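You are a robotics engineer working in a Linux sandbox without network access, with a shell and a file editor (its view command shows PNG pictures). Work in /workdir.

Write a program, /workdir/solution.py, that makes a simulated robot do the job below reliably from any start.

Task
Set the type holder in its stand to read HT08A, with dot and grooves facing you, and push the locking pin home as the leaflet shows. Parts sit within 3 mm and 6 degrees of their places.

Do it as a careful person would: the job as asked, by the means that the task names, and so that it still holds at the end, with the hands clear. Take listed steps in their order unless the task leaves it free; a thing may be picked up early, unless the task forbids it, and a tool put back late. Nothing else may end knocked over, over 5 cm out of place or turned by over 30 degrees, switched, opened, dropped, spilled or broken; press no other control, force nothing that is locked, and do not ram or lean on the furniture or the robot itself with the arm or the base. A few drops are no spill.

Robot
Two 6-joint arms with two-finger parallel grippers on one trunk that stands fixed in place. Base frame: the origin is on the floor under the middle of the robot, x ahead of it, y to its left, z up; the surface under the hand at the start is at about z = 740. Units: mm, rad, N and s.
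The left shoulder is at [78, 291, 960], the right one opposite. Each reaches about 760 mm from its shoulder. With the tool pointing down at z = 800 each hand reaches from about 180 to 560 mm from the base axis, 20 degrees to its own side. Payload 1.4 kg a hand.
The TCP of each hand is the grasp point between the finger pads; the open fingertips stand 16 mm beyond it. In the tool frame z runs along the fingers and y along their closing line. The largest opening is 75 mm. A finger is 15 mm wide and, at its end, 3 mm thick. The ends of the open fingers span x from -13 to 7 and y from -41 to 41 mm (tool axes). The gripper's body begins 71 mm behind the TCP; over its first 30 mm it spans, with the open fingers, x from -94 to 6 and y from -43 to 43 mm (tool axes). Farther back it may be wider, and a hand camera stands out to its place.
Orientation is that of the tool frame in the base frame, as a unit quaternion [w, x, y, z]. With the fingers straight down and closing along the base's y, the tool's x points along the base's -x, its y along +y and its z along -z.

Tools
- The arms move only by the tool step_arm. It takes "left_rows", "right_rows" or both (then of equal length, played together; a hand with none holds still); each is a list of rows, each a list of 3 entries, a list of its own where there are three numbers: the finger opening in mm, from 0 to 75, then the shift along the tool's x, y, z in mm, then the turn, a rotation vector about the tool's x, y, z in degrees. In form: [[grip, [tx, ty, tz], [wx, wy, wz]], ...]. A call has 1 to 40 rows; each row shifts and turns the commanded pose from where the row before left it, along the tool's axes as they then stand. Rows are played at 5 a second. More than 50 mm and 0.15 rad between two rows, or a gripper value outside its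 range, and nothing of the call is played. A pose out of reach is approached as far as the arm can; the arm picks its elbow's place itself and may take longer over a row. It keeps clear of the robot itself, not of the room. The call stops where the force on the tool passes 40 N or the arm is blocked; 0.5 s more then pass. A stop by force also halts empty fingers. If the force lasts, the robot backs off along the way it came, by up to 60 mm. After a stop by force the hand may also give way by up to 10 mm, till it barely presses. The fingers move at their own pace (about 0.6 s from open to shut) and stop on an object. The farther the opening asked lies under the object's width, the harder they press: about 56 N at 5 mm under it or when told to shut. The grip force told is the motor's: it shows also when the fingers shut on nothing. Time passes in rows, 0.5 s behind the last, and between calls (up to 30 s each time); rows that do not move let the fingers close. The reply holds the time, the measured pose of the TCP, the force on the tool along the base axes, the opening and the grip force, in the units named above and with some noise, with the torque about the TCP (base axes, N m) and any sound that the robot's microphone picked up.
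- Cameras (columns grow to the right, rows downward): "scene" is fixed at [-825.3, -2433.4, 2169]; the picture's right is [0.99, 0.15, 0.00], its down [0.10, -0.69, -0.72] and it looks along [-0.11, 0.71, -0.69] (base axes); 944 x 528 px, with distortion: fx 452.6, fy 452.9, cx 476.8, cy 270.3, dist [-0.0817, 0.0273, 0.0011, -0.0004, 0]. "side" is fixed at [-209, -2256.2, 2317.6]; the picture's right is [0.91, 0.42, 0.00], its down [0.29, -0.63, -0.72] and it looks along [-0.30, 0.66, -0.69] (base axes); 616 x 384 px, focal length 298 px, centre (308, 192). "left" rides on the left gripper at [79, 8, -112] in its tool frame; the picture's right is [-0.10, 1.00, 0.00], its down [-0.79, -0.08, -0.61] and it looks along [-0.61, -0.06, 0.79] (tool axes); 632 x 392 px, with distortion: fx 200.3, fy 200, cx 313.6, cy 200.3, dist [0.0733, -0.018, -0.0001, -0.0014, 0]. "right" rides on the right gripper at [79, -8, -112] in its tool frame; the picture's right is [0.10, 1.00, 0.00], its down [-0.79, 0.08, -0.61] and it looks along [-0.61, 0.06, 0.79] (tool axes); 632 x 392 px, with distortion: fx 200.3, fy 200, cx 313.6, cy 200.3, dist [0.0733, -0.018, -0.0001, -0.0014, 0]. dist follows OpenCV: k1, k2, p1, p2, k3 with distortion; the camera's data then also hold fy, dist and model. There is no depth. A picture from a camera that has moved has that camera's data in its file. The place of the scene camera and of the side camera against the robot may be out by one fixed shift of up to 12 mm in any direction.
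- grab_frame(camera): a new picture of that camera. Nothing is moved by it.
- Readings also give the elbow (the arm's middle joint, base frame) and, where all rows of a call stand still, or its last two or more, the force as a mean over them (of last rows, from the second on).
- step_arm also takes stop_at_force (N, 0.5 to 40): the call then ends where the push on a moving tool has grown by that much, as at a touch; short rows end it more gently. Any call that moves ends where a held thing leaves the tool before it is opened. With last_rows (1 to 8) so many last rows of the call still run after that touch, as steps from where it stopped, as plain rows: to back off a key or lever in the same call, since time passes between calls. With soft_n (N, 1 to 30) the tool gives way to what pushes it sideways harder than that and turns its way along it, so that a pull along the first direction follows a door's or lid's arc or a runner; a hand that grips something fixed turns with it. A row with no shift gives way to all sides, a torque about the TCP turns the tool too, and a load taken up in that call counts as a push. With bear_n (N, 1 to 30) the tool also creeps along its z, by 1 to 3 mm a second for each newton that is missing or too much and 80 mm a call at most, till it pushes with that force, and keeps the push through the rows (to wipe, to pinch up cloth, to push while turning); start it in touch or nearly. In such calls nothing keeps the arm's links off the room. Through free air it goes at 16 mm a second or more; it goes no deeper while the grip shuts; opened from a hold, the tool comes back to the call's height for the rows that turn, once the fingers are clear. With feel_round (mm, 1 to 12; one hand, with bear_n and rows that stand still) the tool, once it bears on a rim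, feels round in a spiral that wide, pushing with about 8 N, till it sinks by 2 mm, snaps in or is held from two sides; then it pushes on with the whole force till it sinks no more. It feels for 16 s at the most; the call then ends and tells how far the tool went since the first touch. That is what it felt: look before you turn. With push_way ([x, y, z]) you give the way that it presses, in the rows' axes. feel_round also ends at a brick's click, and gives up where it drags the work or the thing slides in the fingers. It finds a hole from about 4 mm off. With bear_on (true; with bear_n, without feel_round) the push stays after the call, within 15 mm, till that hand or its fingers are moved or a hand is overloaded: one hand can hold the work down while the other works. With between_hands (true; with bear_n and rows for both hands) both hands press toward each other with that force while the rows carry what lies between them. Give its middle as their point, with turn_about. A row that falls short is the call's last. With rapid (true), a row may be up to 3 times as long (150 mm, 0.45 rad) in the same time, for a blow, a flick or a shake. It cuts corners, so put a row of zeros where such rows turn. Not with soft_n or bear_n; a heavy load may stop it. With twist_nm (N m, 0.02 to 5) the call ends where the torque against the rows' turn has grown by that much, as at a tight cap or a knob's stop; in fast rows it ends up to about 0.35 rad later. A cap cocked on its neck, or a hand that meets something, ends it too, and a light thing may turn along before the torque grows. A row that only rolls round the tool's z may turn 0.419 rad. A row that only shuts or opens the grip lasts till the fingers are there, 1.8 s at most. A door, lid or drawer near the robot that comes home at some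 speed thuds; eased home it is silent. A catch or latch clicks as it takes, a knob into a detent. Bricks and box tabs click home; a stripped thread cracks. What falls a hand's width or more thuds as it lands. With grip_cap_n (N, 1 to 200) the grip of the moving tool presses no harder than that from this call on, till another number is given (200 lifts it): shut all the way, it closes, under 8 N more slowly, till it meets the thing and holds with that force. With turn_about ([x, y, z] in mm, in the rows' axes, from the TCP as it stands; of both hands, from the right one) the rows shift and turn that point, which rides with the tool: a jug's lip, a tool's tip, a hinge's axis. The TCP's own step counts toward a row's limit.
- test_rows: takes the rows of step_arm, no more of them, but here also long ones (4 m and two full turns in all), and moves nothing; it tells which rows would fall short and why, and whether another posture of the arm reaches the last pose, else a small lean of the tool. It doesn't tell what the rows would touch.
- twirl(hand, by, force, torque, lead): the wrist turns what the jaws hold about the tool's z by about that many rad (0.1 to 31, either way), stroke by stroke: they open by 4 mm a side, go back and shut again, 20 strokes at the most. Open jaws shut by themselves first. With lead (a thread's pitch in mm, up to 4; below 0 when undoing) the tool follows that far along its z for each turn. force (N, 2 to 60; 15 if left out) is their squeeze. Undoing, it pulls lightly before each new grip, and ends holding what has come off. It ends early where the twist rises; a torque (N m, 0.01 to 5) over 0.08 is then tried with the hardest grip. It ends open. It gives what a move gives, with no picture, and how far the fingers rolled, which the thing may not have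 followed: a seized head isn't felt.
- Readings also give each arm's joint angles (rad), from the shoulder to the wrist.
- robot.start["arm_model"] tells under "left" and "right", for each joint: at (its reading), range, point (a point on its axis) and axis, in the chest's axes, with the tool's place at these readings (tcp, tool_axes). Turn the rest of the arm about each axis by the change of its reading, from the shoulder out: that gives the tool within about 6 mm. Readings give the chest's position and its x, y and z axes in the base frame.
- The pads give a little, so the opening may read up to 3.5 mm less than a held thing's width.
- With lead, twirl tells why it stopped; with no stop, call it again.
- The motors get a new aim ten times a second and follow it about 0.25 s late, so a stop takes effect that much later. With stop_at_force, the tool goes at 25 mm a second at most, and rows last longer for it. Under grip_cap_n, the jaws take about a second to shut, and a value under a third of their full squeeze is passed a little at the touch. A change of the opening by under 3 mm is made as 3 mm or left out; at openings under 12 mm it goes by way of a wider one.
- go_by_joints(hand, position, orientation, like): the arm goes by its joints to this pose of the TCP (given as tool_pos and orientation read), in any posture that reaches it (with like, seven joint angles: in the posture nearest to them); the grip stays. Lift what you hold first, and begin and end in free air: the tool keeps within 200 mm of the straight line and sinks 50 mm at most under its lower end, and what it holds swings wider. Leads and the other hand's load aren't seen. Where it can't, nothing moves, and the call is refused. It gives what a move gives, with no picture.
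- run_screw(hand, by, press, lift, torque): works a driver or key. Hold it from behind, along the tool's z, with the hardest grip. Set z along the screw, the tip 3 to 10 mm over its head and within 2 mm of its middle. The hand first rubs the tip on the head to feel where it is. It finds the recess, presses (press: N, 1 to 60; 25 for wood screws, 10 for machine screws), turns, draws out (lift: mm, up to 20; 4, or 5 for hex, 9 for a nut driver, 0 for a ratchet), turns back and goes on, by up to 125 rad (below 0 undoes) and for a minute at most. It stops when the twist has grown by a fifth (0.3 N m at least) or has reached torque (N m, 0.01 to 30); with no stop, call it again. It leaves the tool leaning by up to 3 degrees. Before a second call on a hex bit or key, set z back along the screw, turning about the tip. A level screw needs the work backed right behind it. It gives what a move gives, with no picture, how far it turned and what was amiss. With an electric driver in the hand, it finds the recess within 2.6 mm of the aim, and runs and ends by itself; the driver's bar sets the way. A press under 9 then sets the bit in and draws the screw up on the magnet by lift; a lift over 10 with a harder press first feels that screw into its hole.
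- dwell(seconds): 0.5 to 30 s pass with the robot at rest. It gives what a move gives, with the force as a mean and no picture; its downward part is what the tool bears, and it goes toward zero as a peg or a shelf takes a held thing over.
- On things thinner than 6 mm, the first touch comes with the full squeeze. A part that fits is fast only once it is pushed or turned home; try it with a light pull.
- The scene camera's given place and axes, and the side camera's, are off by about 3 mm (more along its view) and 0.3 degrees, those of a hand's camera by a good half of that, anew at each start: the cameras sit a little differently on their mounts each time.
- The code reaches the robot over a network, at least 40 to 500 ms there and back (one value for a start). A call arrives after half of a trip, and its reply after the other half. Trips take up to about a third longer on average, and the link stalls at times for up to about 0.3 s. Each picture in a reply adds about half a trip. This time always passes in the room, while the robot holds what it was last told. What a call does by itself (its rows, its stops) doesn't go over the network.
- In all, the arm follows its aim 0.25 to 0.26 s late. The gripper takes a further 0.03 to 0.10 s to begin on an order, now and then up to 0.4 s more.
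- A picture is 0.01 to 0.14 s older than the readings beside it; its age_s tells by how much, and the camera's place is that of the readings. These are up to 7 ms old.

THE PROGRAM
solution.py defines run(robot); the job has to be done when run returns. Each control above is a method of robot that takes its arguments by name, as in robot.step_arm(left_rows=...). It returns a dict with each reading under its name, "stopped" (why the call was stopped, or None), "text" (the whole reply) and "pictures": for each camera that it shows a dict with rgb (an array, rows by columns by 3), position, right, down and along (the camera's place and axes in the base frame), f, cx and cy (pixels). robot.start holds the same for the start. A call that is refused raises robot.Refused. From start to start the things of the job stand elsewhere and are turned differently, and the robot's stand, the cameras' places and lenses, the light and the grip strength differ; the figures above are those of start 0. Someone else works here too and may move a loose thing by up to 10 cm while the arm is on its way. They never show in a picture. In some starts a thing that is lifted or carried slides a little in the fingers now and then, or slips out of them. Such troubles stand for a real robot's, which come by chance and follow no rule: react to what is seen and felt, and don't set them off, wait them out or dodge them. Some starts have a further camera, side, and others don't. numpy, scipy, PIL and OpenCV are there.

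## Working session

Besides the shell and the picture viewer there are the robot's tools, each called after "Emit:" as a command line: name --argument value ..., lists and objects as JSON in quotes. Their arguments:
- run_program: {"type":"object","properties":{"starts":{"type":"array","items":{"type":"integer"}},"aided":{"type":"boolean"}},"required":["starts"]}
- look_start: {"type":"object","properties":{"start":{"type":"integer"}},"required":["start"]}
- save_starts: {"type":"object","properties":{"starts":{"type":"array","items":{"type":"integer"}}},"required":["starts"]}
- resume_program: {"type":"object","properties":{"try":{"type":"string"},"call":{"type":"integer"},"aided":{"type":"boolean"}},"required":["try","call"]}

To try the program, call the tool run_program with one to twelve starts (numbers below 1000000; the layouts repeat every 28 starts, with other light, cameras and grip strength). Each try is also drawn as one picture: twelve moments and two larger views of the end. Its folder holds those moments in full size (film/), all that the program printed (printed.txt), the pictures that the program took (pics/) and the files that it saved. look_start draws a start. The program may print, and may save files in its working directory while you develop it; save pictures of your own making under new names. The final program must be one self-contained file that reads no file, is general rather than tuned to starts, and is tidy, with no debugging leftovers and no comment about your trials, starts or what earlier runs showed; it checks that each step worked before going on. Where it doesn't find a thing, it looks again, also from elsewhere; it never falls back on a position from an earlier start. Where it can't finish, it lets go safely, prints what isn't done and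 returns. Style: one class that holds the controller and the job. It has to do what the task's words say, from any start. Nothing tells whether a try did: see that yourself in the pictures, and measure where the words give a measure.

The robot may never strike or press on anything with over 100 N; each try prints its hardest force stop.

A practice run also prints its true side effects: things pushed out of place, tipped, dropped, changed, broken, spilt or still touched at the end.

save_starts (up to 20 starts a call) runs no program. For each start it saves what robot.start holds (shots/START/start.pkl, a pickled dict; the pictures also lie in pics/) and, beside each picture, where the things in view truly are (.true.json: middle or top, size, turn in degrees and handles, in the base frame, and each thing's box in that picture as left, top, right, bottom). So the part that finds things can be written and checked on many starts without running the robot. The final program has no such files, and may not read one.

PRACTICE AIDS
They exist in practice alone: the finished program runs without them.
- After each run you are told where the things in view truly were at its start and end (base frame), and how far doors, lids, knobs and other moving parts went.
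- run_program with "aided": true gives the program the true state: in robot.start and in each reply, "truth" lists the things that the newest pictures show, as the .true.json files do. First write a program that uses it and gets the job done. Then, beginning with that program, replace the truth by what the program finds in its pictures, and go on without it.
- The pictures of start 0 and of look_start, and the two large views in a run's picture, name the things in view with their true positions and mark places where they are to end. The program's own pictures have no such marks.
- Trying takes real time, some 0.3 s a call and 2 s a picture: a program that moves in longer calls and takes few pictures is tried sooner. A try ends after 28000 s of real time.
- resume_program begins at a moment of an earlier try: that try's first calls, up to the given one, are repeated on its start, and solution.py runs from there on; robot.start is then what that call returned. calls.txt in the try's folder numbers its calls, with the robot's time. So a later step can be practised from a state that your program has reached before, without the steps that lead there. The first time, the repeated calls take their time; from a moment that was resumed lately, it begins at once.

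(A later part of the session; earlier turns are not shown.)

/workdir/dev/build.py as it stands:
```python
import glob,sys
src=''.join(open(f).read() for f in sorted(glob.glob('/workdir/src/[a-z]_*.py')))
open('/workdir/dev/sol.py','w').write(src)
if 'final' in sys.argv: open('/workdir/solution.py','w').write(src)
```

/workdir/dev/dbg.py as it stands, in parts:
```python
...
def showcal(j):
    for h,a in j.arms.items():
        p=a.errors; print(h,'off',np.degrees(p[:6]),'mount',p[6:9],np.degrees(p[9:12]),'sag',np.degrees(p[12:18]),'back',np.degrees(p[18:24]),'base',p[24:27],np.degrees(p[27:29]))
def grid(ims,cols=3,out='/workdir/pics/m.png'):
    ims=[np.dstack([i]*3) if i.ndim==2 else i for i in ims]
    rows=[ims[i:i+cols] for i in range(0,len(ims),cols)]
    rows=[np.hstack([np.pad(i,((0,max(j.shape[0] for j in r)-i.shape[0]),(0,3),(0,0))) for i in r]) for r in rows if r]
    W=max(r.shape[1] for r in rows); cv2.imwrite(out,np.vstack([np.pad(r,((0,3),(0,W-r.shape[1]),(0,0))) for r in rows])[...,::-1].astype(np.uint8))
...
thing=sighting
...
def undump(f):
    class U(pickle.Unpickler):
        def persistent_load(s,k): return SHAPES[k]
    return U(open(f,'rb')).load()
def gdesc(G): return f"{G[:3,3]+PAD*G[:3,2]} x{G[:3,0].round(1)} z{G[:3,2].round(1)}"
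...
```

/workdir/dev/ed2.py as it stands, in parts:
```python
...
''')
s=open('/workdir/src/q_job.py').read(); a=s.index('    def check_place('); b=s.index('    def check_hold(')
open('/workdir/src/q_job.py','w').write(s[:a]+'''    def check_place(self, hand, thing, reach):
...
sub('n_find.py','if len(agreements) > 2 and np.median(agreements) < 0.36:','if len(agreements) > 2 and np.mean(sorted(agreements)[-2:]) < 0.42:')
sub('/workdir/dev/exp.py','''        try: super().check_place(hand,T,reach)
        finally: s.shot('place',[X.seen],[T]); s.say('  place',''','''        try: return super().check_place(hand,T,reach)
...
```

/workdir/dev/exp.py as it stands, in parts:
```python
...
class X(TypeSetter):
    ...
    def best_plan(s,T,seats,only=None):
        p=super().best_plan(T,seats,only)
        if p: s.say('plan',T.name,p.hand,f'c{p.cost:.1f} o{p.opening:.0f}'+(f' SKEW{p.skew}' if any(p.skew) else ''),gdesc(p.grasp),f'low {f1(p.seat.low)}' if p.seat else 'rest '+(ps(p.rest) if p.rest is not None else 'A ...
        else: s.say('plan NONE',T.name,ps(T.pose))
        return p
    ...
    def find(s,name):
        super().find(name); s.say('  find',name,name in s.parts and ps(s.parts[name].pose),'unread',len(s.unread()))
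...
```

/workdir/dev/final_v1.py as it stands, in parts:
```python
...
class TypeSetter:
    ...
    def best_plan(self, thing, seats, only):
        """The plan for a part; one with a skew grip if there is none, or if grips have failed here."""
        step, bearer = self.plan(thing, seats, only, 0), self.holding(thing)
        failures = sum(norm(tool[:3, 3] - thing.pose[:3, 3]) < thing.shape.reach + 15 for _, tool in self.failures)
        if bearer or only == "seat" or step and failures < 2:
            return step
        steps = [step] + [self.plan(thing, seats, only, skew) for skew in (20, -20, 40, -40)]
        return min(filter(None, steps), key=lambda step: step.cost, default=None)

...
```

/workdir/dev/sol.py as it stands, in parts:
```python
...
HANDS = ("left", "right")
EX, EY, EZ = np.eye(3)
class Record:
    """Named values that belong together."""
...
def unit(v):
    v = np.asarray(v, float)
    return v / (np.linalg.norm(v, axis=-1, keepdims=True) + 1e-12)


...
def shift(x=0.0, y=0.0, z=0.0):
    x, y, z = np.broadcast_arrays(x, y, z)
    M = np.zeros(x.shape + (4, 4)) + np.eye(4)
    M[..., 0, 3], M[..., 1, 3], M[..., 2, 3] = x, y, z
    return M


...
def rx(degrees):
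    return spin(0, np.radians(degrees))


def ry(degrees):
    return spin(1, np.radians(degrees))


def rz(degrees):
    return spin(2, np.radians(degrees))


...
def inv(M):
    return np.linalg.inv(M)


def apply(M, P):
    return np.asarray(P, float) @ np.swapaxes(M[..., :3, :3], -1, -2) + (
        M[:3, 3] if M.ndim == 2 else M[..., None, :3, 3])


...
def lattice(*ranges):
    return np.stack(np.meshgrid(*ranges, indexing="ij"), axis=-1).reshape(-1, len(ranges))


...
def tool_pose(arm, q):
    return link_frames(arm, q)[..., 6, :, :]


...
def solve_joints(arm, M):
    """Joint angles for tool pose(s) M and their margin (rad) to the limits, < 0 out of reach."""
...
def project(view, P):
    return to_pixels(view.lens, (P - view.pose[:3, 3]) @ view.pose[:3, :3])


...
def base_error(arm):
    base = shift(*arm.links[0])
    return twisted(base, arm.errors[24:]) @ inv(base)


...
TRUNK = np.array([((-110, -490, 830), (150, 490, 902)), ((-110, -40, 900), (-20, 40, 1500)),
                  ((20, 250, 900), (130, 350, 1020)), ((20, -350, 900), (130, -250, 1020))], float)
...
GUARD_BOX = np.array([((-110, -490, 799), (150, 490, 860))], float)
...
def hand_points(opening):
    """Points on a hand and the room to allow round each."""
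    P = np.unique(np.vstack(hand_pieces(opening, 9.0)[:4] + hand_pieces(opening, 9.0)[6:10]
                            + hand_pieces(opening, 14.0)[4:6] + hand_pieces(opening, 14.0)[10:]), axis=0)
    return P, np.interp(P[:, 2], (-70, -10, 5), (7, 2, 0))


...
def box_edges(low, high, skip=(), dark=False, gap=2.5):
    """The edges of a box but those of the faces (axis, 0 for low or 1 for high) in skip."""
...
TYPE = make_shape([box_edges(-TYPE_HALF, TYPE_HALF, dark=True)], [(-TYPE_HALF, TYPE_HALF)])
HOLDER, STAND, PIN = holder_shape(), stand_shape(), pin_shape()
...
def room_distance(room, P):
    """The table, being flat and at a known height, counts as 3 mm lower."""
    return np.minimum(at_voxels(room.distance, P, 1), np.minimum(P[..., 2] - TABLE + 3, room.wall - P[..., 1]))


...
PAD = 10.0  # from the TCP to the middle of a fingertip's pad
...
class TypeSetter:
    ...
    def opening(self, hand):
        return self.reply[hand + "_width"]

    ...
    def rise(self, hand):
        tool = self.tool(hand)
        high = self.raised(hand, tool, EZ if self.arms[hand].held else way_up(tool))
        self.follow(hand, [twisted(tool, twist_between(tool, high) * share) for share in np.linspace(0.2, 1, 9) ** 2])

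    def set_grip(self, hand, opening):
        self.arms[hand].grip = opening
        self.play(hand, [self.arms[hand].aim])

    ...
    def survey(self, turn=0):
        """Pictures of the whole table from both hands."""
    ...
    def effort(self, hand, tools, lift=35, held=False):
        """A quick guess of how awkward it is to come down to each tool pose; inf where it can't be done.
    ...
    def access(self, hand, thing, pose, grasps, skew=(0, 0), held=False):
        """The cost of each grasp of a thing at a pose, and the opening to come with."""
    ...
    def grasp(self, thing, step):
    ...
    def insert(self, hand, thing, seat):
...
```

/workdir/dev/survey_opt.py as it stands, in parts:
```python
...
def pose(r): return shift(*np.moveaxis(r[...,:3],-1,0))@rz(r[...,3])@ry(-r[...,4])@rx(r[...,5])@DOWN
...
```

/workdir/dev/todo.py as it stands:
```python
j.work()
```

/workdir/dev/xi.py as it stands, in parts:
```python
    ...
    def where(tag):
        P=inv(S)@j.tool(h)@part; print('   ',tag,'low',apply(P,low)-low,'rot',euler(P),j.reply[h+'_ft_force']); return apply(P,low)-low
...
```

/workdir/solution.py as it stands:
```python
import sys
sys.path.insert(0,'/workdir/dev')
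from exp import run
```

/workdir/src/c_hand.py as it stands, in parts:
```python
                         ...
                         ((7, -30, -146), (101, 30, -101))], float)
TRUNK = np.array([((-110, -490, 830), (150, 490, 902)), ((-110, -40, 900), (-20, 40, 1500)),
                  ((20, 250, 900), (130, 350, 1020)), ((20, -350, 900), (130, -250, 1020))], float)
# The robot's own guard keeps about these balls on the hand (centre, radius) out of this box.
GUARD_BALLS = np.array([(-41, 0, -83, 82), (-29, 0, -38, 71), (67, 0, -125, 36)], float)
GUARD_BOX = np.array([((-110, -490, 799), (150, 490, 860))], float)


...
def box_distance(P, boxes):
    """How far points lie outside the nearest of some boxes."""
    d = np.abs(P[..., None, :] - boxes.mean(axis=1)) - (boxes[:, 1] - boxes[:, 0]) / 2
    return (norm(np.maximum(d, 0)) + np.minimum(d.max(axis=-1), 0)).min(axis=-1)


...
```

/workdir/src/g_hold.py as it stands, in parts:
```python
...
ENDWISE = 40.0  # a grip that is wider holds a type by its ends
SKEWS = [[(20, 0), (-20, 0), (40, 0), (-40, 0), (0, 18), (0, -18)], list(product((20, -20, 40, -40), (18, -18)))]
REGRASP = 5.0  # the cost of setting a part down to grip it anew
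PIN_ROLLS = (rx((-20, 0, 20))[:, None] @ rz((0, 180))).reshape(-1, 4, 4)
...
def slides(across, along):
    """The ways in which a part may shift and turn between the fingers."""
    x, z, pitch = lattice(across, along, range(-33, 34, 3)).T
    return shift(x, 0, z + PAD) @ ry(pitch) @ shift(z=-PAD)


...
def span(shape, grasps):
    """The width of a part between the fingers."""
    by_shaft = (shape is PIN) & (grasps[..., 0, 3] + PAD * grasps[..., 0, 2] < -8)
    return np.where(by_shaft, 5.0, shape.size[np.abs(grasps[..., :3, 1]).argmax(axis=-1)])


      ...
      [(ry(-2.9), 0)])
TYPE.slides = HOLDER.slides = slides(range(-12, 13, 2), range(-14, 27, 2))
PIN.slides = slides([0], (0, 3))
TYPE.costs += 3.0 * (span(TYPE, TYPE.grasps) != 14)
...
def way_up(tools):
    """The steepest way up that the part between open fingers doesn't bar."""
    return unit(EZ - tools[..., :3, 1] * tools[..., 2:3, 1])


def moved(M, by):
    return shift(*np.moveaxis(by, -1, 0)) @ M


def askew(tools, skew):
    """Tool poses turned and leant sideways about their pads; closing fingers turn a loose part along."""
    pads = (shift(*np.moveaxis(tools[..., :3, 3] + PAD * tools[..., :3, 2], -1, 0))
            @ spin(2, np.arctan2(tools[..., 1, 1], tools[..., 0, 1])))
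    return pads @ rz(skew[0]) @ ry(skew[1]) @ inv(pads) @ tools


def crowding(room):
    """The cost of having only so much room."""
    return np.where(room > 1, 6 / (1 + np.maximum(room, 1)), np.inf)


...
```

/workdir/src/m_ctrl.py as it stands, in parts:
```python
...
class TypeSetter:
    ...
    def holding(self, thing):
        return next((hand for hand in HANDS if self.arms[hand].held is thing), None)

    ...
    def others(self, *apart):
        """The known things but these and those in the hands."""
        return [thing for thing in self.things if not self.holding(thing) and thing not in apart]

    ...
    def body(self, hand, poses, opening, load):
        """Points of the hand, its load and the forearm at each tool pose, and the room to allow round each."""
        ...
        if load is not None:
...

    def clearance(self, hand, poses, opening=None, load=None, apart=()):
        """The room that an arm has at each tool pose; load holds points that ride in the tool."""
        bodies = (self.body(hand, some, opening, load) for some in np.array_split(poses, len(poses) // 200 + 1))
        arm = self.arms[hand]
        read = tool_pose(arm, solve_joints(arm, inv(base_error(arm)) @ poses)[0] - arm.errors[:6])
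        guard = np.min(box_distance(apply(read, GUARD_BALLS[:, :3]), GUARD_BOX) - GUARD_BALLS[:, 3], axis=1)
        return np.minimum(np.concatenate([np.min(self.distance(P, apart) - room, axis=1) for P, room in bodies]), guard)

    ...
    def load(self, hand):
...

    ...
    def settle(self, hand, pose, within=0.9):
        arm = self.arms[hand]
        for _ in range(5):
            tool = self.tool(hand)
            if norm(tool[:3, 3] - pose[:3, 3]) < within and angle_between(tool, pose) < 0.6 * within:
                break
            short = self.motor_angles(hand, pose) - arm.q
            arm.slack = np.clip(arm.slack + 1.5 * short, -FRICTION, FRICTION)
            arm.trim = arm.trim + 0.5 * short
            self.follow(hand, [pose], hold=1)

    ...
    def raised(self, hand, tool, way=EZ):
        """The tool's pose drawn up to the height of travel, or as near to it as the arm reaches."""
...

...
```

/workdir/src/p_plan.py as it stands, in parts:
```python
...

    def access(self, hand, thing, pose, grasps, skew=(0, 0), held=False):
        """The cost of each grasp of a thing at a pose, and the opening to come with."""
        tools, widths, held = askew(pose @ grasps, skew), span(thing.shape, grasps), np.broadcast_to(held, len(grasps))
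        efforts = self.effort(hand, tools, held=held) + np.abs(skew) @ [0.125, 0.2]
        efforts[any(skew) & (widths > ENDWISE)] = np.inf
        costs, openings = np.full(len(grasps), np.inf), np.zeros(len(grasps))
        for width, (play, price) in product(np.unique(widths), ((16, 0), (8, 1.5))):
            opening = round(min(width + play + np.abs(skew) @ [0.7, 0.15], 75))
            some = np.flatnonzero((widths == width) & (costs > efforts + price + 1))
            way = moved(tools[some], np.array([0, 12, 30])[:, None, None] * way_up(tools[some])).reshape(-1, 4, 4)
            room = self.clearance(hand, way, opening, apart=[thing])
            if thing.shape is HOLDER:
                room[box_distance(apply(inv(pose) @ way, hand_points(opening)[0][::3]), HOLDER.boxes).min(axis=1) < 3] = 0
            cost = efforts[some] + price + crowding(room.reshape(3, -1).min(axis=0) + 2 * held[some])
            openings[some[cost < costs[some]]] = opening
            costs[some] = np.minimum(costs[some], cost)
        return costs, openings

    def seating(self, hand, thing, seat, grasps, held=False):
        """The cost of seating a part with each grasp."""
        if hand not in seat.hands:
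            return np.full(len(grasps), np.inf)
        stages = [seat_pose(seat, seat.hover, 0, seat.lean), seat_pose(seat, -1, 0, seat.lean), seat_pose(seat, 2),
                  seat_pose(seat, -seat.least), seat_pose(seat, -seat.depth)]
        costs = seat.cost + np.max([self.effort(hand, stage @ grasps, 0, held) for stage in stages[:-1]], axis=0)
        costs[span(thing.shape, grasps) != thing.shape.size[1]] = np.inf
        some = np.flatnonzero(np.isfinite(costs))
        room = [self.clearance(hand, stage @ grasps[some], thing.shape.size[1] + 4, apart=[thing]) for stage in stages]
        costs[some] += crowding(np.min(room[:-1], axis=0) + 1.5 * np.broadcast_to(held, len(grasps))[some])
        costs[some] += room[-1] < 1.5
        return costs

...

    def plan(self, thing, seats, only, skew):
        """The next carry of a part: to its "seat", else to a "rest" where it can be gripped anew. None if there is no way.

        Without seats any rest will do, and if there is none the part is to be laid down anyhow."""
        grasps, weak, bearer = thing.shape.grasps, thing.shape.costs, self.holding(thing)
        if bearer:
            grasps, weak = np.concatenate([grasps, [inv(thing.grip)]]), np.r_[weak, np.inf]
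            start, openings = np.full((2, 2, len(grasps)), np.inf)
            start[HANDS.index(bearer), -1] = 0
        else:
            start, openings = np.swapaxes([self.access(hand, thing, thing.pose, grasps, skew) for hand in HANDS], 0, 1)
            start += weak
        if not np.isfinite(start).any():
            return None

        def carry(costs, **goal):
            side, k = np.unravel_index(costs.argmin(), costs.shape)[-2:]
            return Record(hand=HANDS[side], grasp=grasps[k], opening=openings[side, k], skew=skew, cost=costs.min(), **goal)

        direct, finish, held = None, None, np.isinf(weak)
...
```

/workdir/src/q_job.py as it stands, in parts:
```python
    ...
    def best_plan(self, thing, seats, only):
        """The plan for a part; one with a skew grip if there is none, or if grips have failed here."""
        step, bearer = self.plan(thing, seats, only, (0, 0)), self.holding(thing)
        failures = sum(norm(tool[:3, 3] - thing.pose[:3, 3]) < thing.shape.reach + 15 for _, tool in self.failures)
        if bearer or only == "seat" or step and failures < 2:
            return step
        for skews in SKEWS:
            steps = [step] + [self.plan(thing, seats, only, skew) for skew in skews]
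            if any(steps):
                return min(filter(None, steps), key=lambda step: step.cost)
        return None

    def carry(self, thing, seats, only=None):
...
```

```bash
cd /workdir && cat > /tmp/t3.py <<'E'
import sys; sys.path.insert(0,'/workdir/dev')
from dbg import *
j=undump('/workdir/dev/ck/stock21.pkl'); showcal(j)
E
python3 /tmp/t3.py; sed -n '/^USUAL_ERRORS/,$p;' src/a_geom.py src/b_cam.py | head -150; ls runs | tail -30 | tr '\n' ' '
```

```text
left off [ 1.    0.19  0.25  3.12  2.66 -3.95] mount [ 1.33 -0.43 -0.41] [ 0.02  0.04 -0.12] sag [0.   0.04 0.01 0.43 0.49 0.35] back [-0.14 -0.06  0.   -0.06 -0.07 -0.06] base [ 0.41  3.3  -3.81] [ 0.35 -1.03]
right off [ 0.63  0.3   0.18  2.03  0.39 -1.51] mount [ 2.05 -1.91 -4.58] [ 0.08  0.19 -0.01] sag [0.   0.04 0.03 0.54 0.73 0.46] back [-0.14 -0.01 -0.01 -0.01 -0.04 -0.03] base [-0.41 -3.3  -2.17] [ 0.02 -1.11]
USUAL_ERRORS = np.radians([0] * 12 + [0, 0.04, 0.02, 0.5, 0.5, 0.5] + [-0.06] * 6 + [0] * 6)
ERROR_SPREAD = np.r_[np.radians([2.0] * 6), [1.2] * 3, np.radians([0.2] * 3), np.radians([0.01, 0.04, 0.05, 0.3, 0.3, 0.3]),
                     np.radians([0.05] * 6), [3.0] * 3, np.radians([0.3, 1.2, 0.01])]
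JOINT_SCATTER = np.radians([0.04, 0.04, 0.04, 0.08, 0.08, 0.08])
PATCH = 16  # cells from the middle of a patch of table to its rim


def joint_error(arm, load, lag):
    return arm.errors[:6] + arm.errors[12:18] * load + arm.errors[18:24] * lag


def base_error(arm):
    base = shift(*arm.links[0])
    return twisted(base, arm.errors[24:]) @ inv(base)


def true_mount(arm):
    return arm.mount @ frame(rotation(arm.errors[9:12]), arm.errors[6:9])


def place_view(arm, view):
    """Puts the view where the arm's errors say; gives the derivatives by them and by the joints."""
    frames = base_error(arm) @ link_frames(arm, view.q + joint_error(arm, view.load, view.lag) + view.scatter)
    view.tool = frames[6]
    view.pose = view.tool @ true_mount(arm)
    by_joint = jacobian(frames, view.pose[:3, 3])
    by_mount = np.kron(np.eye(2), view.pose[:3, :3])
    by_base = np.eye(6)
    by_base[:3, 3:] = -skew(view.pose[:3, 3] - arm.links[0])
    return np.hstack([by_joint, by_mount, by_joint * view.load, by_joint * view.lag, by_base]), by_joint


@lru_cache(maxsize=1)
def ground_grid(cell):
    x, y = np.meshgrid(np.arange(120, 750, cell), np.arange(-330, 470, cell), indexing="ij")
    return np.stack([x, y, np.full_like(x, TABLE)], axis=-1).astype(np.float32)


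def table_grain(view, cell):
    """The mottle of the table's top as a view shows it, on a grid, and the share of each patch that shows."""
    ground, eye = ground_grid(cell), view.pose[:3, 3]
    uv = project(view, ground)
    mask = (lookup(view.table, uv) * (norm(ground - eye) < 2.2 * (eye[2] - TABLE))).astype(np.float32)
    shade = sample(view.shade, uv) * mask
    fine, coarse = (blur(shade, s) / (blur(mask, s) + 1e-4) for s in (0.8, 4))
    return Record(cell=cell, mottle=np.clip(fine - coarse, -0.04, 0.04) * mask, mask=mask,
                  cover=cv2.blur(mask, (2 * PATCH + 1,) * 2))


def table_map(views, cell=1.5):
    """The grain of the whole table."""
    mottle, count = 0, 0
    for view in views:
        grain = table_grain(view, cell)
        mottle, count = mottle + grain.mottle, count + grain.mask
    return Record(cell=cell, mottle=mottle / np.maximum(count, 1), cover=cv2.blur(np.minimum(count, 1), (2 * PATCH + 1,) * 2))


def match_grains(first, second, reach, step):
    """Where patches of the first grain lie in it and in the second."""
    ground, rim, pairs = ground_grid(first.cell), PATCH + reach, []
    spots = rim + step * np.argwhere(first.cover[rim:-rim:step, rim:-rim:step] > 0.8)
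    for a, b in spots[second.cover[spots[:, 0], spots[:, 1]] > 0.6]:
        score = cv2.matchTemplate(second.mottle[a - rim:a + rim + 1, b - rim:b + rim + 1],
                                  first.mottle[a - PATCH:a + PATCH + 1, b - PATCH:b + PATCH + 1], cv2.TM_CCORR_NORMED)
        _, best, _, (v, u) = cv2.minMaxLoc(score)
        if best > 0.65 and 0 < u < 2 * reach and 0 < v < 2 * reach:
            off = [u + peak_offset(*score[u - 1:u + 2, v]) - reach, v + peak_offset(*score[u, v - 1:v + 2]) - reach, 0]
            pairs.append([ground[a, b], ground[a, b] + first.cell * np.array(off)])
    return np.swapaxes(np.reshape(pairs, (-1, 2, 3)), 0, 1)


def match_table(views, reach, cell, step):
    """Rows (view, view, ray, ray) that meet on the same spot of the table's top."""
    grains, matches = [table_grain(view, cell) for view in views], []
    for i, j in combinations(range(len(views)), 2):
        seen = [apply(inv(views[k].pose), P) for k, P in zip((i, j), match_grains(grains[i], grains[j], reach, step))]
        matches.append(np.c_[np.tile([i, j], (len(seen[0]), 1)), seen[0], seen[1]])
    return np.vstack(matches)


def landing(poses, ray):
    """Where rays of cameras at these poses meet the table, and the derivatives by the cameras' twists."""
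    d = (poses[..., :3, :3] @ ray[..., None])[..., 0]
    way = d * ((TABLE - poses[..., 2, 3]) / d[:, 2])[:, None]
    along = np.eye(2, 3) - (d[:, :2] / d[:, 2:])[:, :, None] * EZ
    return (poses[..., :3, 3] + way)[:, :2], np.concatenate([along, -along @ skew(way)], axis=2)


def align(view, table):
    """Corrects a view's place by the map of the table's grain."""
    reckoned, x, prior = view.pose, np.zeros(6), spread(3, 0.7)
    for reach, step, sigma in ((10, 16, 3.0), (4, 12, 1.0)):
        seen, mapped = match_grains(table_grain(view, table.cell), table, reach, step)
        ray = apply(inv(view.pose), seen)
        for _ in range(6 if len(seen) > 3 else 0):
            at, J = landing(view.pose, ray)
            miss = at - mapped[:, :2]
            weight, J = np.repeat(1 / (sigma ** 2 + 2 * norm(miss) ** 2), 2), J.reshape(-1, 6)
            x -= np.linalg.solve(J.T @ (weight[:, None] * J) + prior, J.T @ (weight * miss.ravel()) + prior @ x)
            view.pose = twisted(reckoned, x)
    view.matches = len(seen)


def adjust_errors(arms, views, matches, sigma):
    """Fits the arms' errors to the matches, which miss by about sigma (mm)."""
    n, count = len(matches), len(views)
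    first, second = matches[:, 0].astype(int), matches[:, 1].astype(int)
    usual = np.r_[USUAL_ERRORS, USUAL_ERRORS, np.zeros(6 * count)]
    prior = 1 / np.r_[ERROR_SPREAD, ERROR_SPREAD, np.tile(JOINT_SCATTER, count)] ** 2
    columns = np.c_[first[:, None] * 6 + np.arange(6), second[:, None] * 6 + np.arange(6)]
    for _ in range(8):
        chain = np.zeros((6 * count, len(prior)))
        for i, view in enumerate(views):
            rows, k = slice(6 * i, 6 * i + 6), 30 * HANDS.index(view.hand)
            chain[rows, k:k + 30], chain[rows, 60 + 6 * i:66 + 6 * i] = place_view(arms[view.hand], view)
        poses = np.array([view.pose for view in views])
        (a, Ja), (b, Jb) = landing(poses[first], matches[:, 2:5]), landing(poses[second], matches[:, 5:8])
        height = (poses[first, 2, 3] + poses[second, 2, 3] - 2 * TABLE)[:, None]
        scale = 540 / height / sigma
        miss = (a - b) * scale
        J = np.concatenate([Ja, -Jb], axis=2) * scale[:, :, None]
        J[:, :, [2, 8]] -= (miss / height)[:, :, None]
        J = sparse.csr_matrix((J.ravel(), (np.repeat(np.arange(2 * n), 12), np.repeat(columns, 2, 0).ravel())),
                              shape=(2 * n, 6 * count))
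        weight = np.repeat(1 / (1 + norm(miss) ** 2), 2)
        x = np.concatenate([arms[hand].errors for hand in HANDS] + [view.scatter for view in views])
        H = chain.T @ (J.T @ sparse.diags(weight) @ J).toarray() @ chain + np.diag(prior)
        x -= np.linalg.solve(H, chain.T @ (J.T @ (weight * miss.ravel())) + prior * (x - usual))
        arms["left"].errors, arms["right"].errors = x[:30], x[30:60]
        for view, scatter in zip(views, x[60:].reshape(-1, 6)):
            view.scatter = scatter
    for view in views:
        place_view(arms[view.hand], view)
065_start7 066_start7 067_start10 067_start12 067_start13 067_start7 068_start13 069_start15 069_start16 070_start13 071_start17 071_start18 071_start19 071_start20 072_start21 072_start22 072_start23 072_start24 073_start23 074_start23 075_start21 077_start21 078_start1 078_start13 078_start23 078_start7 079_start11 079_start25 079_start26 079_start27 
```

```bash
cd /workdir && ls runs/075_start21 | head; cat > /tmp/t3.py <<'E'
import sys; sys.path.insert(0,'/workdir/dev')
from dbg import *
import exp
j,V=undump(glob.glob('/workdir/runs/075_start21/*survey.pkl')[0])
ims=[]
def lines(box):
    return box_edges(*box,gap=4)[:,0]
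sc=[]
for v in V:
    u=project(v,lines(TRUNK[0])); ok=(u[:,0]>0)&(u[:,0]<632)&(u[:,1]>0)&(u[:,1]<300); sc.append(ok.sum())
for i in np.argsort(sc)[::-1][:6]:
    v=V[i]; im=np.clip(255*(v.rgb/255.)**0.6,0,255).astype(np.uint8).copy()
    for box,col in ((TRUNK[0],(255,0,0)),(GUARD_BOX[0],(0,255,0))):
        P=lines(box); P=P[P[:,0]>100]
        for p in project(v,P):
            if p[0]>-900: cv2.circle(im,(int(p[0]),int(p[1])),0,col,-1)
    ims.append(im); print(i,v.hand,v.pose[:3,3])
grid(ims,2)
E
python3 /tmp/t3.py
```

```text
062_survey.pkl
calls.txt
film
film.png
log.txt
pics
printed.txt
solution.py
8 right [ 226.73 -345.48 1012.27]
6 right [ 470.36 -333.81  946.07]
9 left [180.54 359.72 999.95]
10 left [ 371.48  396.08 1014.12]
18 left [ 313.68  209.61 1036.21]
15 left [ 125.77   39.74 1018.91]
```

View /workdir/pics/m.png

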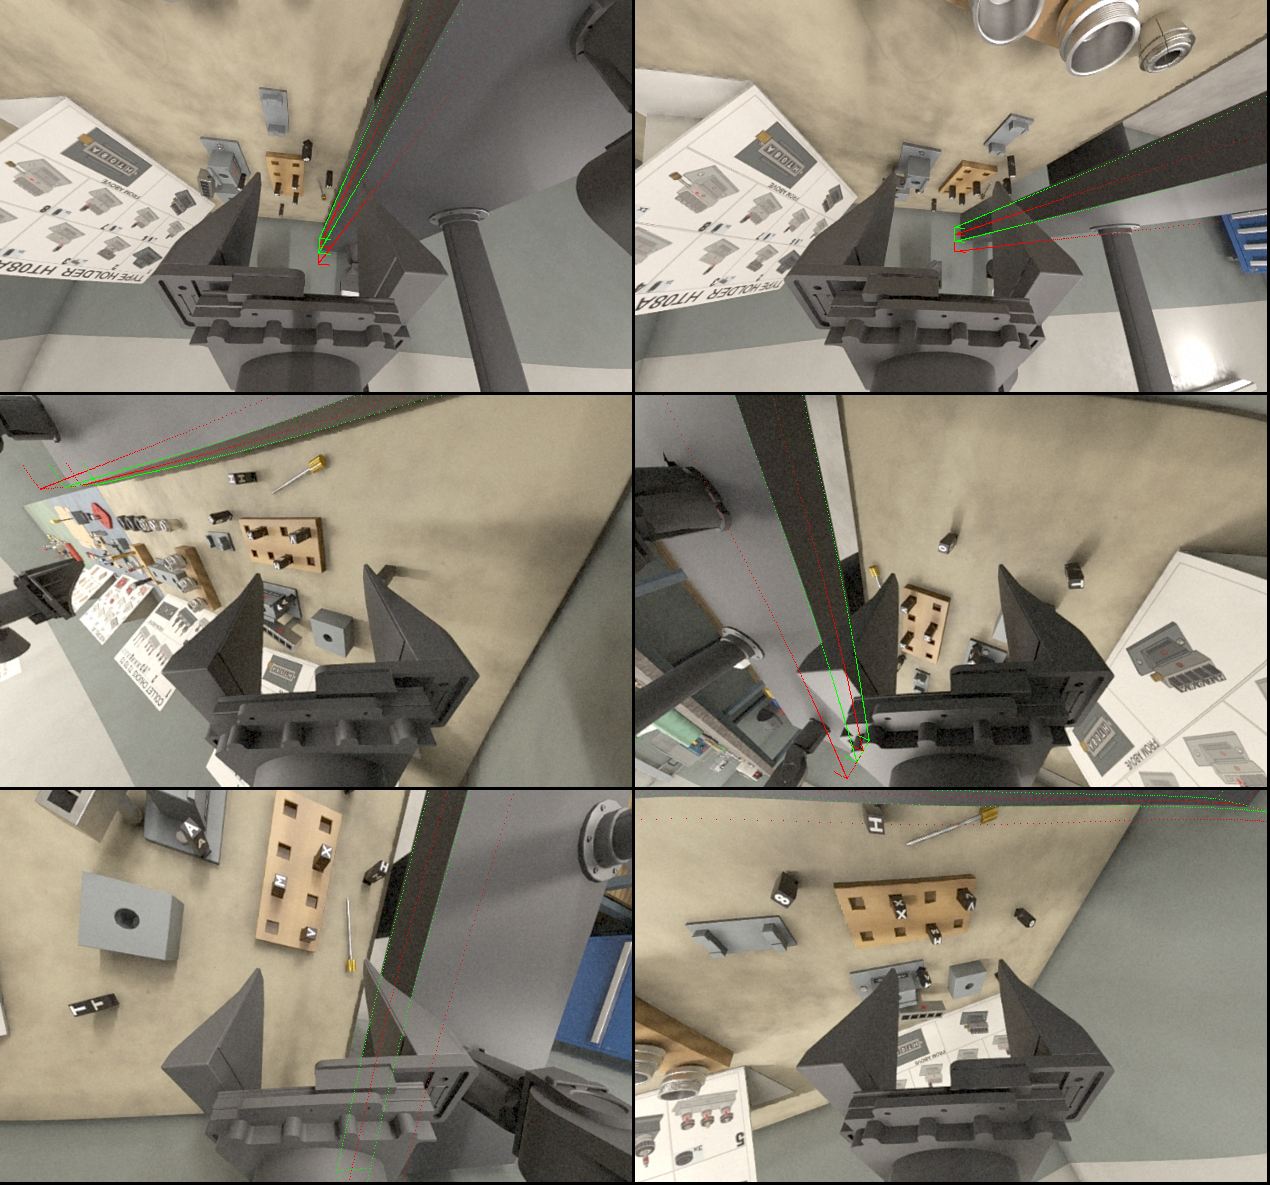

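```bash
cd /workdir && grep -n "TRUNK\|GUARD_BOX" src/*.py && python3 - <<'E'
import sys; sys.path.insert(0,'dev'); from sub import sub
f='src/c_hand.py'
sub(f,'''TRUNK = np.array([((-110, -490, 830), (150, 490, 902)), ((-110, -40, 900), (-20, 40, 1500)),
                  ((20, 250, 900), (130, 350, 1020)), ((20, -350, 900), (130, -250, 1020))], float)
# The robot's own guard keeps about these balls on the hand (centre, radius) out of this box.
''','''TRUNK = np.array([((-110, -490, 799), (150, 490, 860)), ((-110, -40, 860), (-20, 40, 1500)),
                  ((20, 240, 860), (135, 350, 1020)), ((20, -350, 860), (135, -240, 1020))], float)
# The robot's own guard keeps about these balls on the hand (centre, radius) out of the trunk's first box.
''')
sub(f,'''GUARD_BOX = np.array([((-110, -490, 799), (150, 490, 860))], float)
''','')
sub('src/m_ctrl.py','GUARD_BOX)','TRUNK[:1])')
E
python3 dev/build.py; cat > /tmp/t3.py <<'E'
import sys; sys.path.insert(0,'/workdir/dev')
from dbg import *
j=undump('/workdir/dev/ck/stock21.pkl')
T=j.parts['pin']
L=lattice((9,-14,-30,-45,-60,-75,-84),(-30,-24,-18,-12,-6,0,6,12,18,24,30),(0,180),range(130,231,10),(0,-20,20,-40,40))
G=shift(L[:,0],0,0)@rz(L[:,4])@rx(L[:,1])@rz(L[:,2])@shift(z=3.5)@ry(L[:,3])@shift(z=-PAD)
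for h in HANDS:
    arm=j.arms[h]
    t=T.pose@G; e=j.effort(h,t); ok=np.flatnonzero(np.isfinite(e)); t=t[ok]
    read = tool_pose(arm, solve_joints(arm, inv(base_error(arm)) @ t)[0] - arm.errors[:6])
    guard = np.min(box_distance(apply(read, GUARD_BALLS[:, :3]), TRUNK[:1]) - GUARD_BALLS[:, 3], axis=1)
    P,r=j.body(h,t,24,None)
    trunk=(box_distance(P,TRUNK)-r).min(1)
    th=np.array([ (box_distance(apply(inv(o.pose),P),o.shape.boxes)-r).min(1) for o in j.others(T)])
    room=(room_distance(j.room,P)-r).min(1)
    c=np.min([guard,th.min(0),room,trunk],0)
    for i in np.argsort(-c)[:6]: print(h,L[ok[i]],e[ok[i]].round(1),'guard',guard[i].round(1),'trunk',trunk[i].round(1),P[i,(box_distance(P[i],TRUNK)-r).argmin()],'things',th[:,i].min().round(1),j.others(T)[th[:,i].argmin()].name,'room',room[i].round(1))
E
python3 /tmp/t3.py
```

```text
src/c_hand.py:14:TRUNK = np.array([((-110, -490, 830), (150, 490, 902)), ((-110, -40, 900), (-20, 40, 1500)),
src/c_hand.py:18:GUARD_BOX = np.array([((-110, -490, 799), (150, 490, 860))], float)
src/m_ctrl.py:120:        d[near] = np.minimum(d[near], box_distance(P[near], TRUNK))
src/m_ctrl.py:142:        guard = np.min(box_distance(apply(read, GUARD_BALLS[:, :3]), GUARD_BOX) - GUARD_BALLS[:, 3], axis=1)
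left [-75   6 180 190  40] 0.2 guard 3.8 trunk 5.0 [153.   117.53 871.67] things -2.8 X room 2.7
left [-30  12 180 190  20] 0.3 guard 0.9 trunk 10.0 [157.57 183.53 875.21] things -2.9 X room 2.9
left [-45   6   0 200 -40] 0.5 guard -2.8 trunk 8.1 [164.97 170.38 830.35] things -3.0 V room 2.6
left [-45  12 180 180  20] 0.2 guard 1.0 trunk -3.1 [141.86 226.21 863.9 ] things 0.7 X room 3.3
left [-14  12 180 190  20] 0.3 guard -3.2 trunk 4.2 [132.89 228.81 883.91] things 1.0 V room 3.6
left [-75   0 180 190  40] 0.2 guard -0.9 trunk 2.0 [145.63 106.73 868.97] things -3.6 X room 3.7
right [-75   6 180 190  40] 0.4 guard 11.5 trunk 5.0 [153.   117.53 871.67] things -2.8 X room 2.7
right [-30   0 180 190  40] 0.7 guard -0.9 trunk 4.0 [133.13 149.91 870.99] things -3.0 M room 5.7
right [-75   0 180 190  40] 0.4 guard 7.5 trunk 2.0 [145.63 106.73 868.97] things -3.6 X room 3.7
right [-30  -6 180 190  40] 0.7 guard -3.7 trunk -0.1 [125.91 139.44 866.95] things -4.5 X room 4.1
right [-30   6 180 190  40] 0.7 guard 2.0 trunk 5.1 [151.53 177.3  871.96] things -4.5 X room 4.7
right [-84   6 180 190  40] 0.4 guard 12.6 trunk 5.5 [155.5  108.89 871.26] things -5.0 X room 2.3
```

```bash
cd /workdir && cat > /tmp/t3.py <<'E'
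import sys; sys.path.insert(0,'/workdir/dev')
from dbg import *
j=undump('/workdir/dev/ck/stock21.pkl')
j.things=[t for t in j.things if t.name not in ('H','8','0','T','A')]
T=j.parts['pin']
for sk,op in ((0,13),(20,20),(-20,20),(-40,26)):
 L=lattice((9,-10,-17,-32,-47,-62,-77,-84),range(-30,31,5),(0,180),range(130,231,5),(sk,))
 G=shift(L[:,0],0,0)@rz(L[:,4])@rx(L[:,1])@rz(L[:,2])@shift(z=3.5)@ry(L[:,3])@shift(z=-PAD)
 for h in HANDS:
    arm=j.arms[h]
    t=T.pose@G; e=j.effort(h,t); ok=np.flatnonzero(np.isfinite(e)); t=t[ok]
    read = tool_pose(arm, solve_joints(arm, inv(base_error(arm)) @ t)[0] - arm.errors[:6])
    guard = np.min(box_distance(apply(read, GUARD_BALLS[:, :3]), TRUNK[:1]) - GUARD_BALLS[:, 3], axis=1)
    k=guard>-3; t=t[k]; ok=ok[k]; guard=guard[k]
    if not k.any(): continue
    P,r=j.body(h,t,op,None)
    trunk=(box_distance(P,TRUNK)-r).min(1)
    th=np.array([ (box_distance(apply(inv(o.pose),P),o.shape.boxes)-r).min(1) for o in j.others(T)])
    room=(room_distance(j.room,P)-r).min(1)
    c=np.min([guard,th.min(0),room,trunk],0)
    for i in np.argsort(-c)[:3]: print(h,L[ok[i]],e[ok[i]].round(1),'guard',guard[i].round(1),'trunk',trunk[i].round(1),'things',th[:,i].min().round(1),j.others(T)[th[:,i].argmin()].name,'room',room[i].round(1))
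E
python3 /tmp/t3.py
```

```text
left [-32  15 180 185  20] 0.3 guard 1.7 trunk 4.3 things 2.3 X room 3.1
left [-32  10 180 185  20] 0.2 guard -1.9 trunk 3.6 things 2.6 X room 4.2
left [-17  10 180 195  20] 0.4 guard -1.9 trunk 9.0 things -0.5 X room 3.9
right [-84   0 180 205  20] 6.4 guard 13.0 trunk 18.4 things -9.6 X room 2.2
right [-77   0 180 210  20] 6.8 guard 13.4 trunk 22.4 things -11.7 None room 2.2
left [-84   5   0 185 -40] 0.6 guard 0.2 trunk -0.2 things -2.6 V room 2.5
left [-47   5   0 200 -40] 0.5 guard -2.9 trunk 7.4 things -2.5 V room 2.6
left [-47   5   0 205 -40] 0.7 guard -1.4 trunk 9.8 things -3.3 V room 2.2
right [-84   5   0 185 -40] 0.2 guard -0.2 trunk -0.2 things -2.6 V room 2.5
right [-77   5   0 190 -40] 0.7 guard -0.7 trunk 7.0 things -4.9 V room 2.3
right [-77   5   0 185 -40] 0.2 guard -2.2 trunk -0.7 things -5.5 V room 2.8
```

```bash
cd /workdir && ./L 1 'CK|plan' | head -8 | cut -c1-150; cat > dev/todo.py <<'E'
X.ck=lambda *a:None
for name,sk in (('A',(15,0)),('A',(-22,0)),('H',(28,0)),('H',(-34,0)),('0',(20,18)),('8',(-25,0))):
    T=j.parts[name]
    best=None
    for h in HANDS:
        G=T.shape.grasps; c,o=j.access(h,T,T.pose,G,sk); c=c+T.shape.costs
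        if best is None or c.min()<best.cost: k=c.argmin(); best=Record(hand=h,grasp=G[k],opening=o[k],skew=sk,cost=c[k])
    try: j.grasp(T,best)
    except Trouble as e: print(e)
    j.say(name,sk,best.hand,gdesc(best.grasp),'opening',j.opening(best.hand))
    j.arms[best.hand].held=None
    if T not in j.things: j.things.append(T); j.parts[name]=T
    elif True: pass
    j.set_grip(best.hand,35); j.rise(best.hand); j.set_grip(best.hand,75)
    T.pose=T.pose.copy(); 
E
```

```text
runs/078_start1
[62 t123] == CK holder
[62 t123] plan holder right c6.4 o43 [ 0.   0.  -9.5] x[ 0.9 -0.  -0.5] z[-0.5  0.  -0.9] low [-0.0 -9.0 -0.0]
[102 t225] == CK H
[102 t225] plan H left c4.2 o30 [-3.  0.  6.] x[-1.  0.  0.] z[-0.  0. -1.] low [7.0 -7.0 0.0]
[139 t309] == CK T
[139 t309] plan T left c7.0 o30 [ 3.  0. 15.] x[-0.9  0.  -0.5] z[ 0.5  0.  -0.9] low [7.0 -7.0 0.0]
[175 t380] == CK 0
```

Emit:
resume_program --try "runs/078_start1" --call 62

```text
start 1: the program ran to its end; ended at 270 s after 76 calls; force stops 0; side effects: none; picture: runs/080_start1/film.png
truly, at the start (base frame, mm): type holder middle [499.0, -6.0, 781.0], turned -123.0 degrees; figure eight type middle [428.0, -54.0, 761.0], turned -32.0 degrees; letter a type middle [475.0, 285.0, 761.0], turned -26.0 degrees; letter h type middle [523.0, 308.0, 761.0], turned 107.0 degrees; figure zero type middle [302.0, -23.0, 761.0], turned 29.0 degrees; letter t type middle [363.0, -197.0, 761.0], turned -42.0 degrees; locking pin middle [446.0, -173.0, 745.0], turned 122.0 degrees; letter v type middle [317.0, 169.0, 767.0], turned -90.0 degrees; letter m type middle [363.0, 123.0, 767.0], turned -90.0 degrees; letter x type middle [317.0, 77.0, 767.0], turned -90.0 degrees; type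 block middle [340.0, 100.0, 748.0], turned -90.0 degrees; pin rest middle [350.0, -95.0, 752.0], turned -90.0 degrees; medium collet middle [315.0, -265.0, 760.0], turned -90.0 degrees; chuck body middle [405.0, -268.0, 779.0], turned -90.0 degrees; chuck body middle [475.0, -268.0, 779.0], turned -90.0 degrees; small collet middle [315.0, -330.0, 760.0], turned -90.0 degrees
truly, at the end (base frame, mm): type holder middle [499.0, -6.0, 781.0], turned -123.0 degrees; figure eight type middle [427.0, -54.0, 761.0], turned -56.0 degrees; letter a type middle [477.0, 286.0, 761.0], turned -30.0 degrees; letter h type middle [519.0, 307.0, 761.0], turned 135.0 degrees; figure zero type middle [293.0, -28.0, 747.0], turned -127.0 degrees; letter t type middle [363.0, -197.0, 761.0], turned -42.0 degrees; locking pin middle [446.0, -173.0, 745.0], turned 122.0 degrees; pin rest middle [350.0, -95.0, 752.0], turned -90.0 degrees; letter x type middle [317.0, 77.0, 767.0], turned -90.0 degrees; large collet middle [315.0, -395.0, 760.0], turned -90.0 degrees; small collet middle [315.0, -330.0, 760.0], turned -90.0 degrees; type block middle [340.0, 100.0, 748.0], turned -90.0 degrees; letter m type middle [363.0, 123.0, 767.0], turned -90.0 degrees; medium collet middle [315.0, -265.0, 760.0], turned -90.0 degrees; knurled nut middle [320.0, -475.0, 752.0], turned -90.0 degrees; chuck body middle [405.0, -268.0, 779.0], turned -90.0 degrees
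```

```bash
cd /workdir && cut -c1-200 runs/080_start1/log.txt | grep -v place
```

```text
resume 123.3 /workdir/dev/ck/run/1_123.1.pkl
[69 t140] A (15, 0) left [0. 3. 0.] x[0. 1. 0.] z[ 0.  0. -1.] opening 13.3
[83 t166] A (-22, 0) left [0. 0. 0.] x[-0.  -1.  -0.2] z[ 0.   0.2 -1. ] opening 13.3
[94 t183] H (28, 0) left [0. 0. 0.] x[ 0.   1.  -0.2] z[-0.  -0.2 -1. ] opening 13.1
the type H is not in the grip
[109 t207] H (-34, 0) left [0. 0. 0.] x[ 0.   1.  -0.2] z[-0.  -0.2 -1. ] opening 18.6
[119 t229] 0 (20, 18) right [-0. -3.  0.] x[-0. -1.  0.] z[-0. -0. -1.] opening 13.3
[135 t264] 8 (-25, 0) left [0. 3. 0.] x[0.  1.  0.2] z[ 0.   0.2 -1. ] opening 13.1
[138 t270] end 53
```

```bash
cd /workdir && echo 'j.work()' > dev/todo.py && python3 - <<'E'
import sys; sys.path.insert(0,'dev'); from sub import sub
f='src/g_hold.py'
sub(f,'''SKEWS = [[(20, 0), (-20, 0), (40, 0), (-40, 0), (0, 18), (0, -18)], list(product((20, -20, 40, -40), (18, -18)))]
''','''SKEW = np.array([40.0, 18.0, 5.0])  # degrees: how far a grasp may be turned, leant and pitched
''')
sub(f,'''def askew(tools, skew):
    """Tool poses turned and leant sideways about their pads; closing fingers turn a loose part along."""''','''def askew(tools, skews):
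    """Tool poses turned, leant and pitched about their pads; closing fingers turn a loose part along."""''')
sub(f,'''    return pads @ rz(skew[0]) @ ry(skew[1]) @ inv(pads) @ tools''','''    return pads @ rz(skews[..., 0]) @ ry(skews[..., 1]) @ rx(skews[..., 2]) @ inv(pads) @ tools''')
sub(f,'''def crowding(room):
    """The cost of having only so much room."""
    return np.where(room > 1, 6 / (1 + np.maximum(room, 1)), np.inf)''','''def crowding(room, barred=np.inf):
    """The cost of having only so much room."""
    return np.where(room > 1, 6 / (1 + np.maximum(room, 1)), barred + 3 * (1 - room))''')
sub(f,'''TYPE.slides = HOLDER.slides = slides(range(-12, 13, 2), range(-14, 27, 2))
''','''TYPE.slides = slides(range(-20, 21, 2), range(-20, 31, 2))
HOLDER.slides = slides(range(-48, 49, 3), range(-30, 34, 3))
''')
f='src/p_plan.py'
s=open(f).read()
a=s.index('    def access('); b=s.index('    def seating(')
s=s[:a]+'''    def access(self, hand, thing, pose, grasps, skews=np.zeros(3), held=False, barred=np.inf):
        """The cost of each grasp of a thing at a pose, and the opening to come with."""
        tools, widths, held = askew(pose @ grasps, skews), span(thing.shape, grasps), np.broadcast_to(held, len(grasps))
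        yaw, lean, _ = np.abs(skews).T
        efforts = self.effort(hand, tools, held=held) + 0.125 * yaw + 0.2 * lean
        efforts[(yaw + lean > 0) & (widths > ENDWISE)] = np.inf
        widths = widths + 3 * np.round((yaw * (0.26 + 0.02 * widths) + 0.15 * lean) / 3)
        costs, openings = np.full(len(grasps), np.inf), np.zeros(len(grasps))
        for width, (play, price) in product(np.unique(widths[np.isfinite(efforts)]), ((16, 0), (8, 1.5))):
            opening = round(min(width + play, 75))
            some = np.flatnonzero((widths == width) & (costs > efforts + price + 1))
            way = moved(tools[some], np.array([0, 12, 30])[:, None, None] * way_up(tools[some])).reshape(-1, 4, 4)
            room = self.clearance(hand, way, opening, apart=[thing])
            if thing.shape is HOLDER:
                room[box_distance(apply(inv(pose) @ way, hand_points(opening)[0][::3]), HOLDER.boxes).min(axis=1) < 3] = -9
            cost = efforts[some] + price + crowding(room.reshape(3, -1).min(axis=0) + 2 * held[some], barred)
            openings[some[cost < costs[some]]] = opening
            costs[some] = np.minimum(costs[some], cost)
        return costs, openings

    def skewed_access(self, hand, thing, rounds):
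        """As access, with the best skew for each grasp that so many rounds of a random search find."""
        grasps, random = thing.shape.grasps, np.random.default_rng(len(self.failures))
        limit = np.minimum(SKEW, 25 if thing.shape is TYPE and abs(thing.pose[2, 2]) > 0.7 else 90)  # beyond, it jams
        costs, openings, skews = np.full(len(grasps), np.inf), np.zeros(len(grasps)), np.zeros((len(grasps), 3))
        for k in range(rounds + 1):
            some = np.arange(len(grasps)) if k < 5 else np.argsort(costs + thing.shape.costs)[:20].repeat(8)
            tries = limit * random.uniform(-1, 1, (len(some), 3)) * (k > 0)
            tries = tries if k < 5 else np.clip(skews[some] + 0.75 ** (k - 2) * tries, -limit, limit)
            for i, skew, cost, opening in zip(some, tries, *self.access(hand, thing, thing.pose, grasps[some], tries, barred=99)):
                if cost < costs[i]:
                    costs[i], openings[i], skews[i] = cost, opening, skew
        return np.where(costs < 99, costs, np.inf), openings, skews

'''+s[b:]
open(f,'w').write(s)
sub(f,'def plan(self, thing, seats, only, skew):','def plan(self, thing, seats, only, rounds):')
sub(f,'''            start, openings = np.full((2, 2, len(grasps)), np.inf)
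            start[HANDS.index(bearer), -1] = 0
        else:
            start, openings = np.swapaxes([self.access(hand, thing, thing.pose, grasps, skew) for hand in HANDS], 0, 1)
''','''            start, openings, skews = np.full((3, 2, len(grasps)), np.inf)
            start[HANDS.index(bearer), -1] = 0
        else:
            start, openings, skews = map(np.array, zip(*[self.skewed_access(hand, thing, rounds) for hand in HANDS]))
''')
sub(f,'''opening=openings[side, k], skew=skew, cost=costs.min(), **goal)''','''opening=openings[side, k], skew=skews[side, k],
                          cost=costs.min(), **goal)''')
f='src/q_job.py'
sub(f,'''self.plan(thing, seats, only, (0, 0)), self.holding(thing)''','''self.plan(thing, seats, only, 0), self.holding(thing)''')
sub(f,'''        for skews in SKEWS:
            steps = [step] + [self.plan(thing, seats, only, skew) for skew in skews]
            if any(steps):
                return min(filter(None, steps), key=lambda step: step.cost)
        return None
''','''        return self.plan(thing, seats, only, 12)
''')
f='src/m_ctrl.py'
sub(f,'''        tool = self.tool(hand)
        high = self.raised(hand, tool, EZ if self.arms[hand].held else way_up(tool))
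''','''        """Goes up clear; a load that lies under the trunk's rim is also drawn forward."""
        tool, way = self.tool(hand), way_up(self.tool(hand))
        if self.arms[hand].held:
            x, _, z = apply(tool, self.load(hand)).T
            way = unit(EZ + EX * np.clip(np.max((TRUNK[0, 1, 0] + 8 - x) / np.maximum(TRUNK[0, 0, 2] - z, 20)), 0, 1))
        high = self.raised(hand, tool, way)
''')
sub('dev/exp.py',"(f' SKEW{p.skew}' if any(p.skew) else '')","(f' SKEW{p.skew.round()}' if np.isfinite(p.opening) and np.any(p.skew) else '')")
E
python3 dev/build.py; cat > /tmp/t2.py <<'E'
import sys; sys.path.insert(0,'/workdir/dev')
from dbg import *
j=undump('/workdir/dev/ck/stock21.pkl'); j.rested=[]; j.shifted=[]
for n in ('H','pin'):
  T=j.parts[n]
  for f in range(3):
    j.failures=[('left',np.eye(4))]*f
    for h in HANDS:
        t=time.time(); c,o,s=j.skewed_access(h,T,12); c=c+T.shape.costs
        k=c.argmin(); print(n,h,np.isfinite(c).sum(),c[k].round(1),o[k],s[k],gdesc(T.shape.grasps[k]),round(time.time()-t,1))
  j.things=[t for t in j.things if t.name not in ('H','8','0','T','A')]
E
python3 /tmp/t2.py
```

```text
H left 20 4.3 30.0 [-0.37 -0.08 -2.33] [-3.  0. 11.] x[ 0.9 -0.   0.3] z[ 0.3 -0.  -0.9] 8.4
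H right 19 4.2 30.0 [-0.08  0.01 -2.63] [-3.  0. 11.] x[ 0.9 -0.   0.3] z[ 0.3 -0.  -0.9] 8.2
H left 19 4.3 30.0 [-0.31  0.07  4.94] [-3.  0.  6.] x[ 1.  -0.   0.2] z[ 0.2 -0.  -1. ] 8.1
H right 20 4.5 30.0 [-0.02  0.15  0.26] [ 0.  0. 15.] x[ 0.9 -0.   0.3] z[ 0.3 -0.  -0.9] 9.0
H left 19 4.3 30.0 [-0.24  0.04  5.  ] [-3.  0.  6.] x[ 1.  -0.   0.2] z[ 0.2 -0.  -1. ] 7.4
H right 19 4.2 30.0 [ 0.11 -0.03  4.94] [-3.  0.  6.] x[ 1.  -0.   0.2] z[ 0.2 -0.  -1. ] 7.4
pin left 11 13.7 40.0 [10.14  0.14  1.55] [ 9.  -3.   6.5] x[-0.   0.9  0.3] z[-0.   0.3 -0.9] 5.3
pin right 9 17.4 52.0 [-27.01  -0.96   1.36] [ 9.  -3.   6.5] x[-0.   0.9  0.3] z[-0.   0.3 -0.9] 4.5
pin left 10 13.8 40.0 [9.74 0.97 2.33] [ 9.  -3.   6.5] x[-0.   0.9  0.3] z[-0.   0.3 -0.9] 6.0
pin right 8 17.9 55.0 [-31.72   0.14  -4.99] [ 9. -3.  8.] x[-0.   0.9  0.5] z[-0.   0.5 -0.9] 5.1
pin left 13 13.7 37.0 [ 6.86  1.23 -0.1 ] [ 9.  -3.   6.5] x[-0.   0.9  0.3] z[-0.   0.3 -0.9] 6.0
pin right 4 18.2 52.0 [-26.91  -1.26  -1.23] [ 9. -3.  8.] x[-0.   0.9  0.3] z[-0.   0.3 -0.9] 5.2
```

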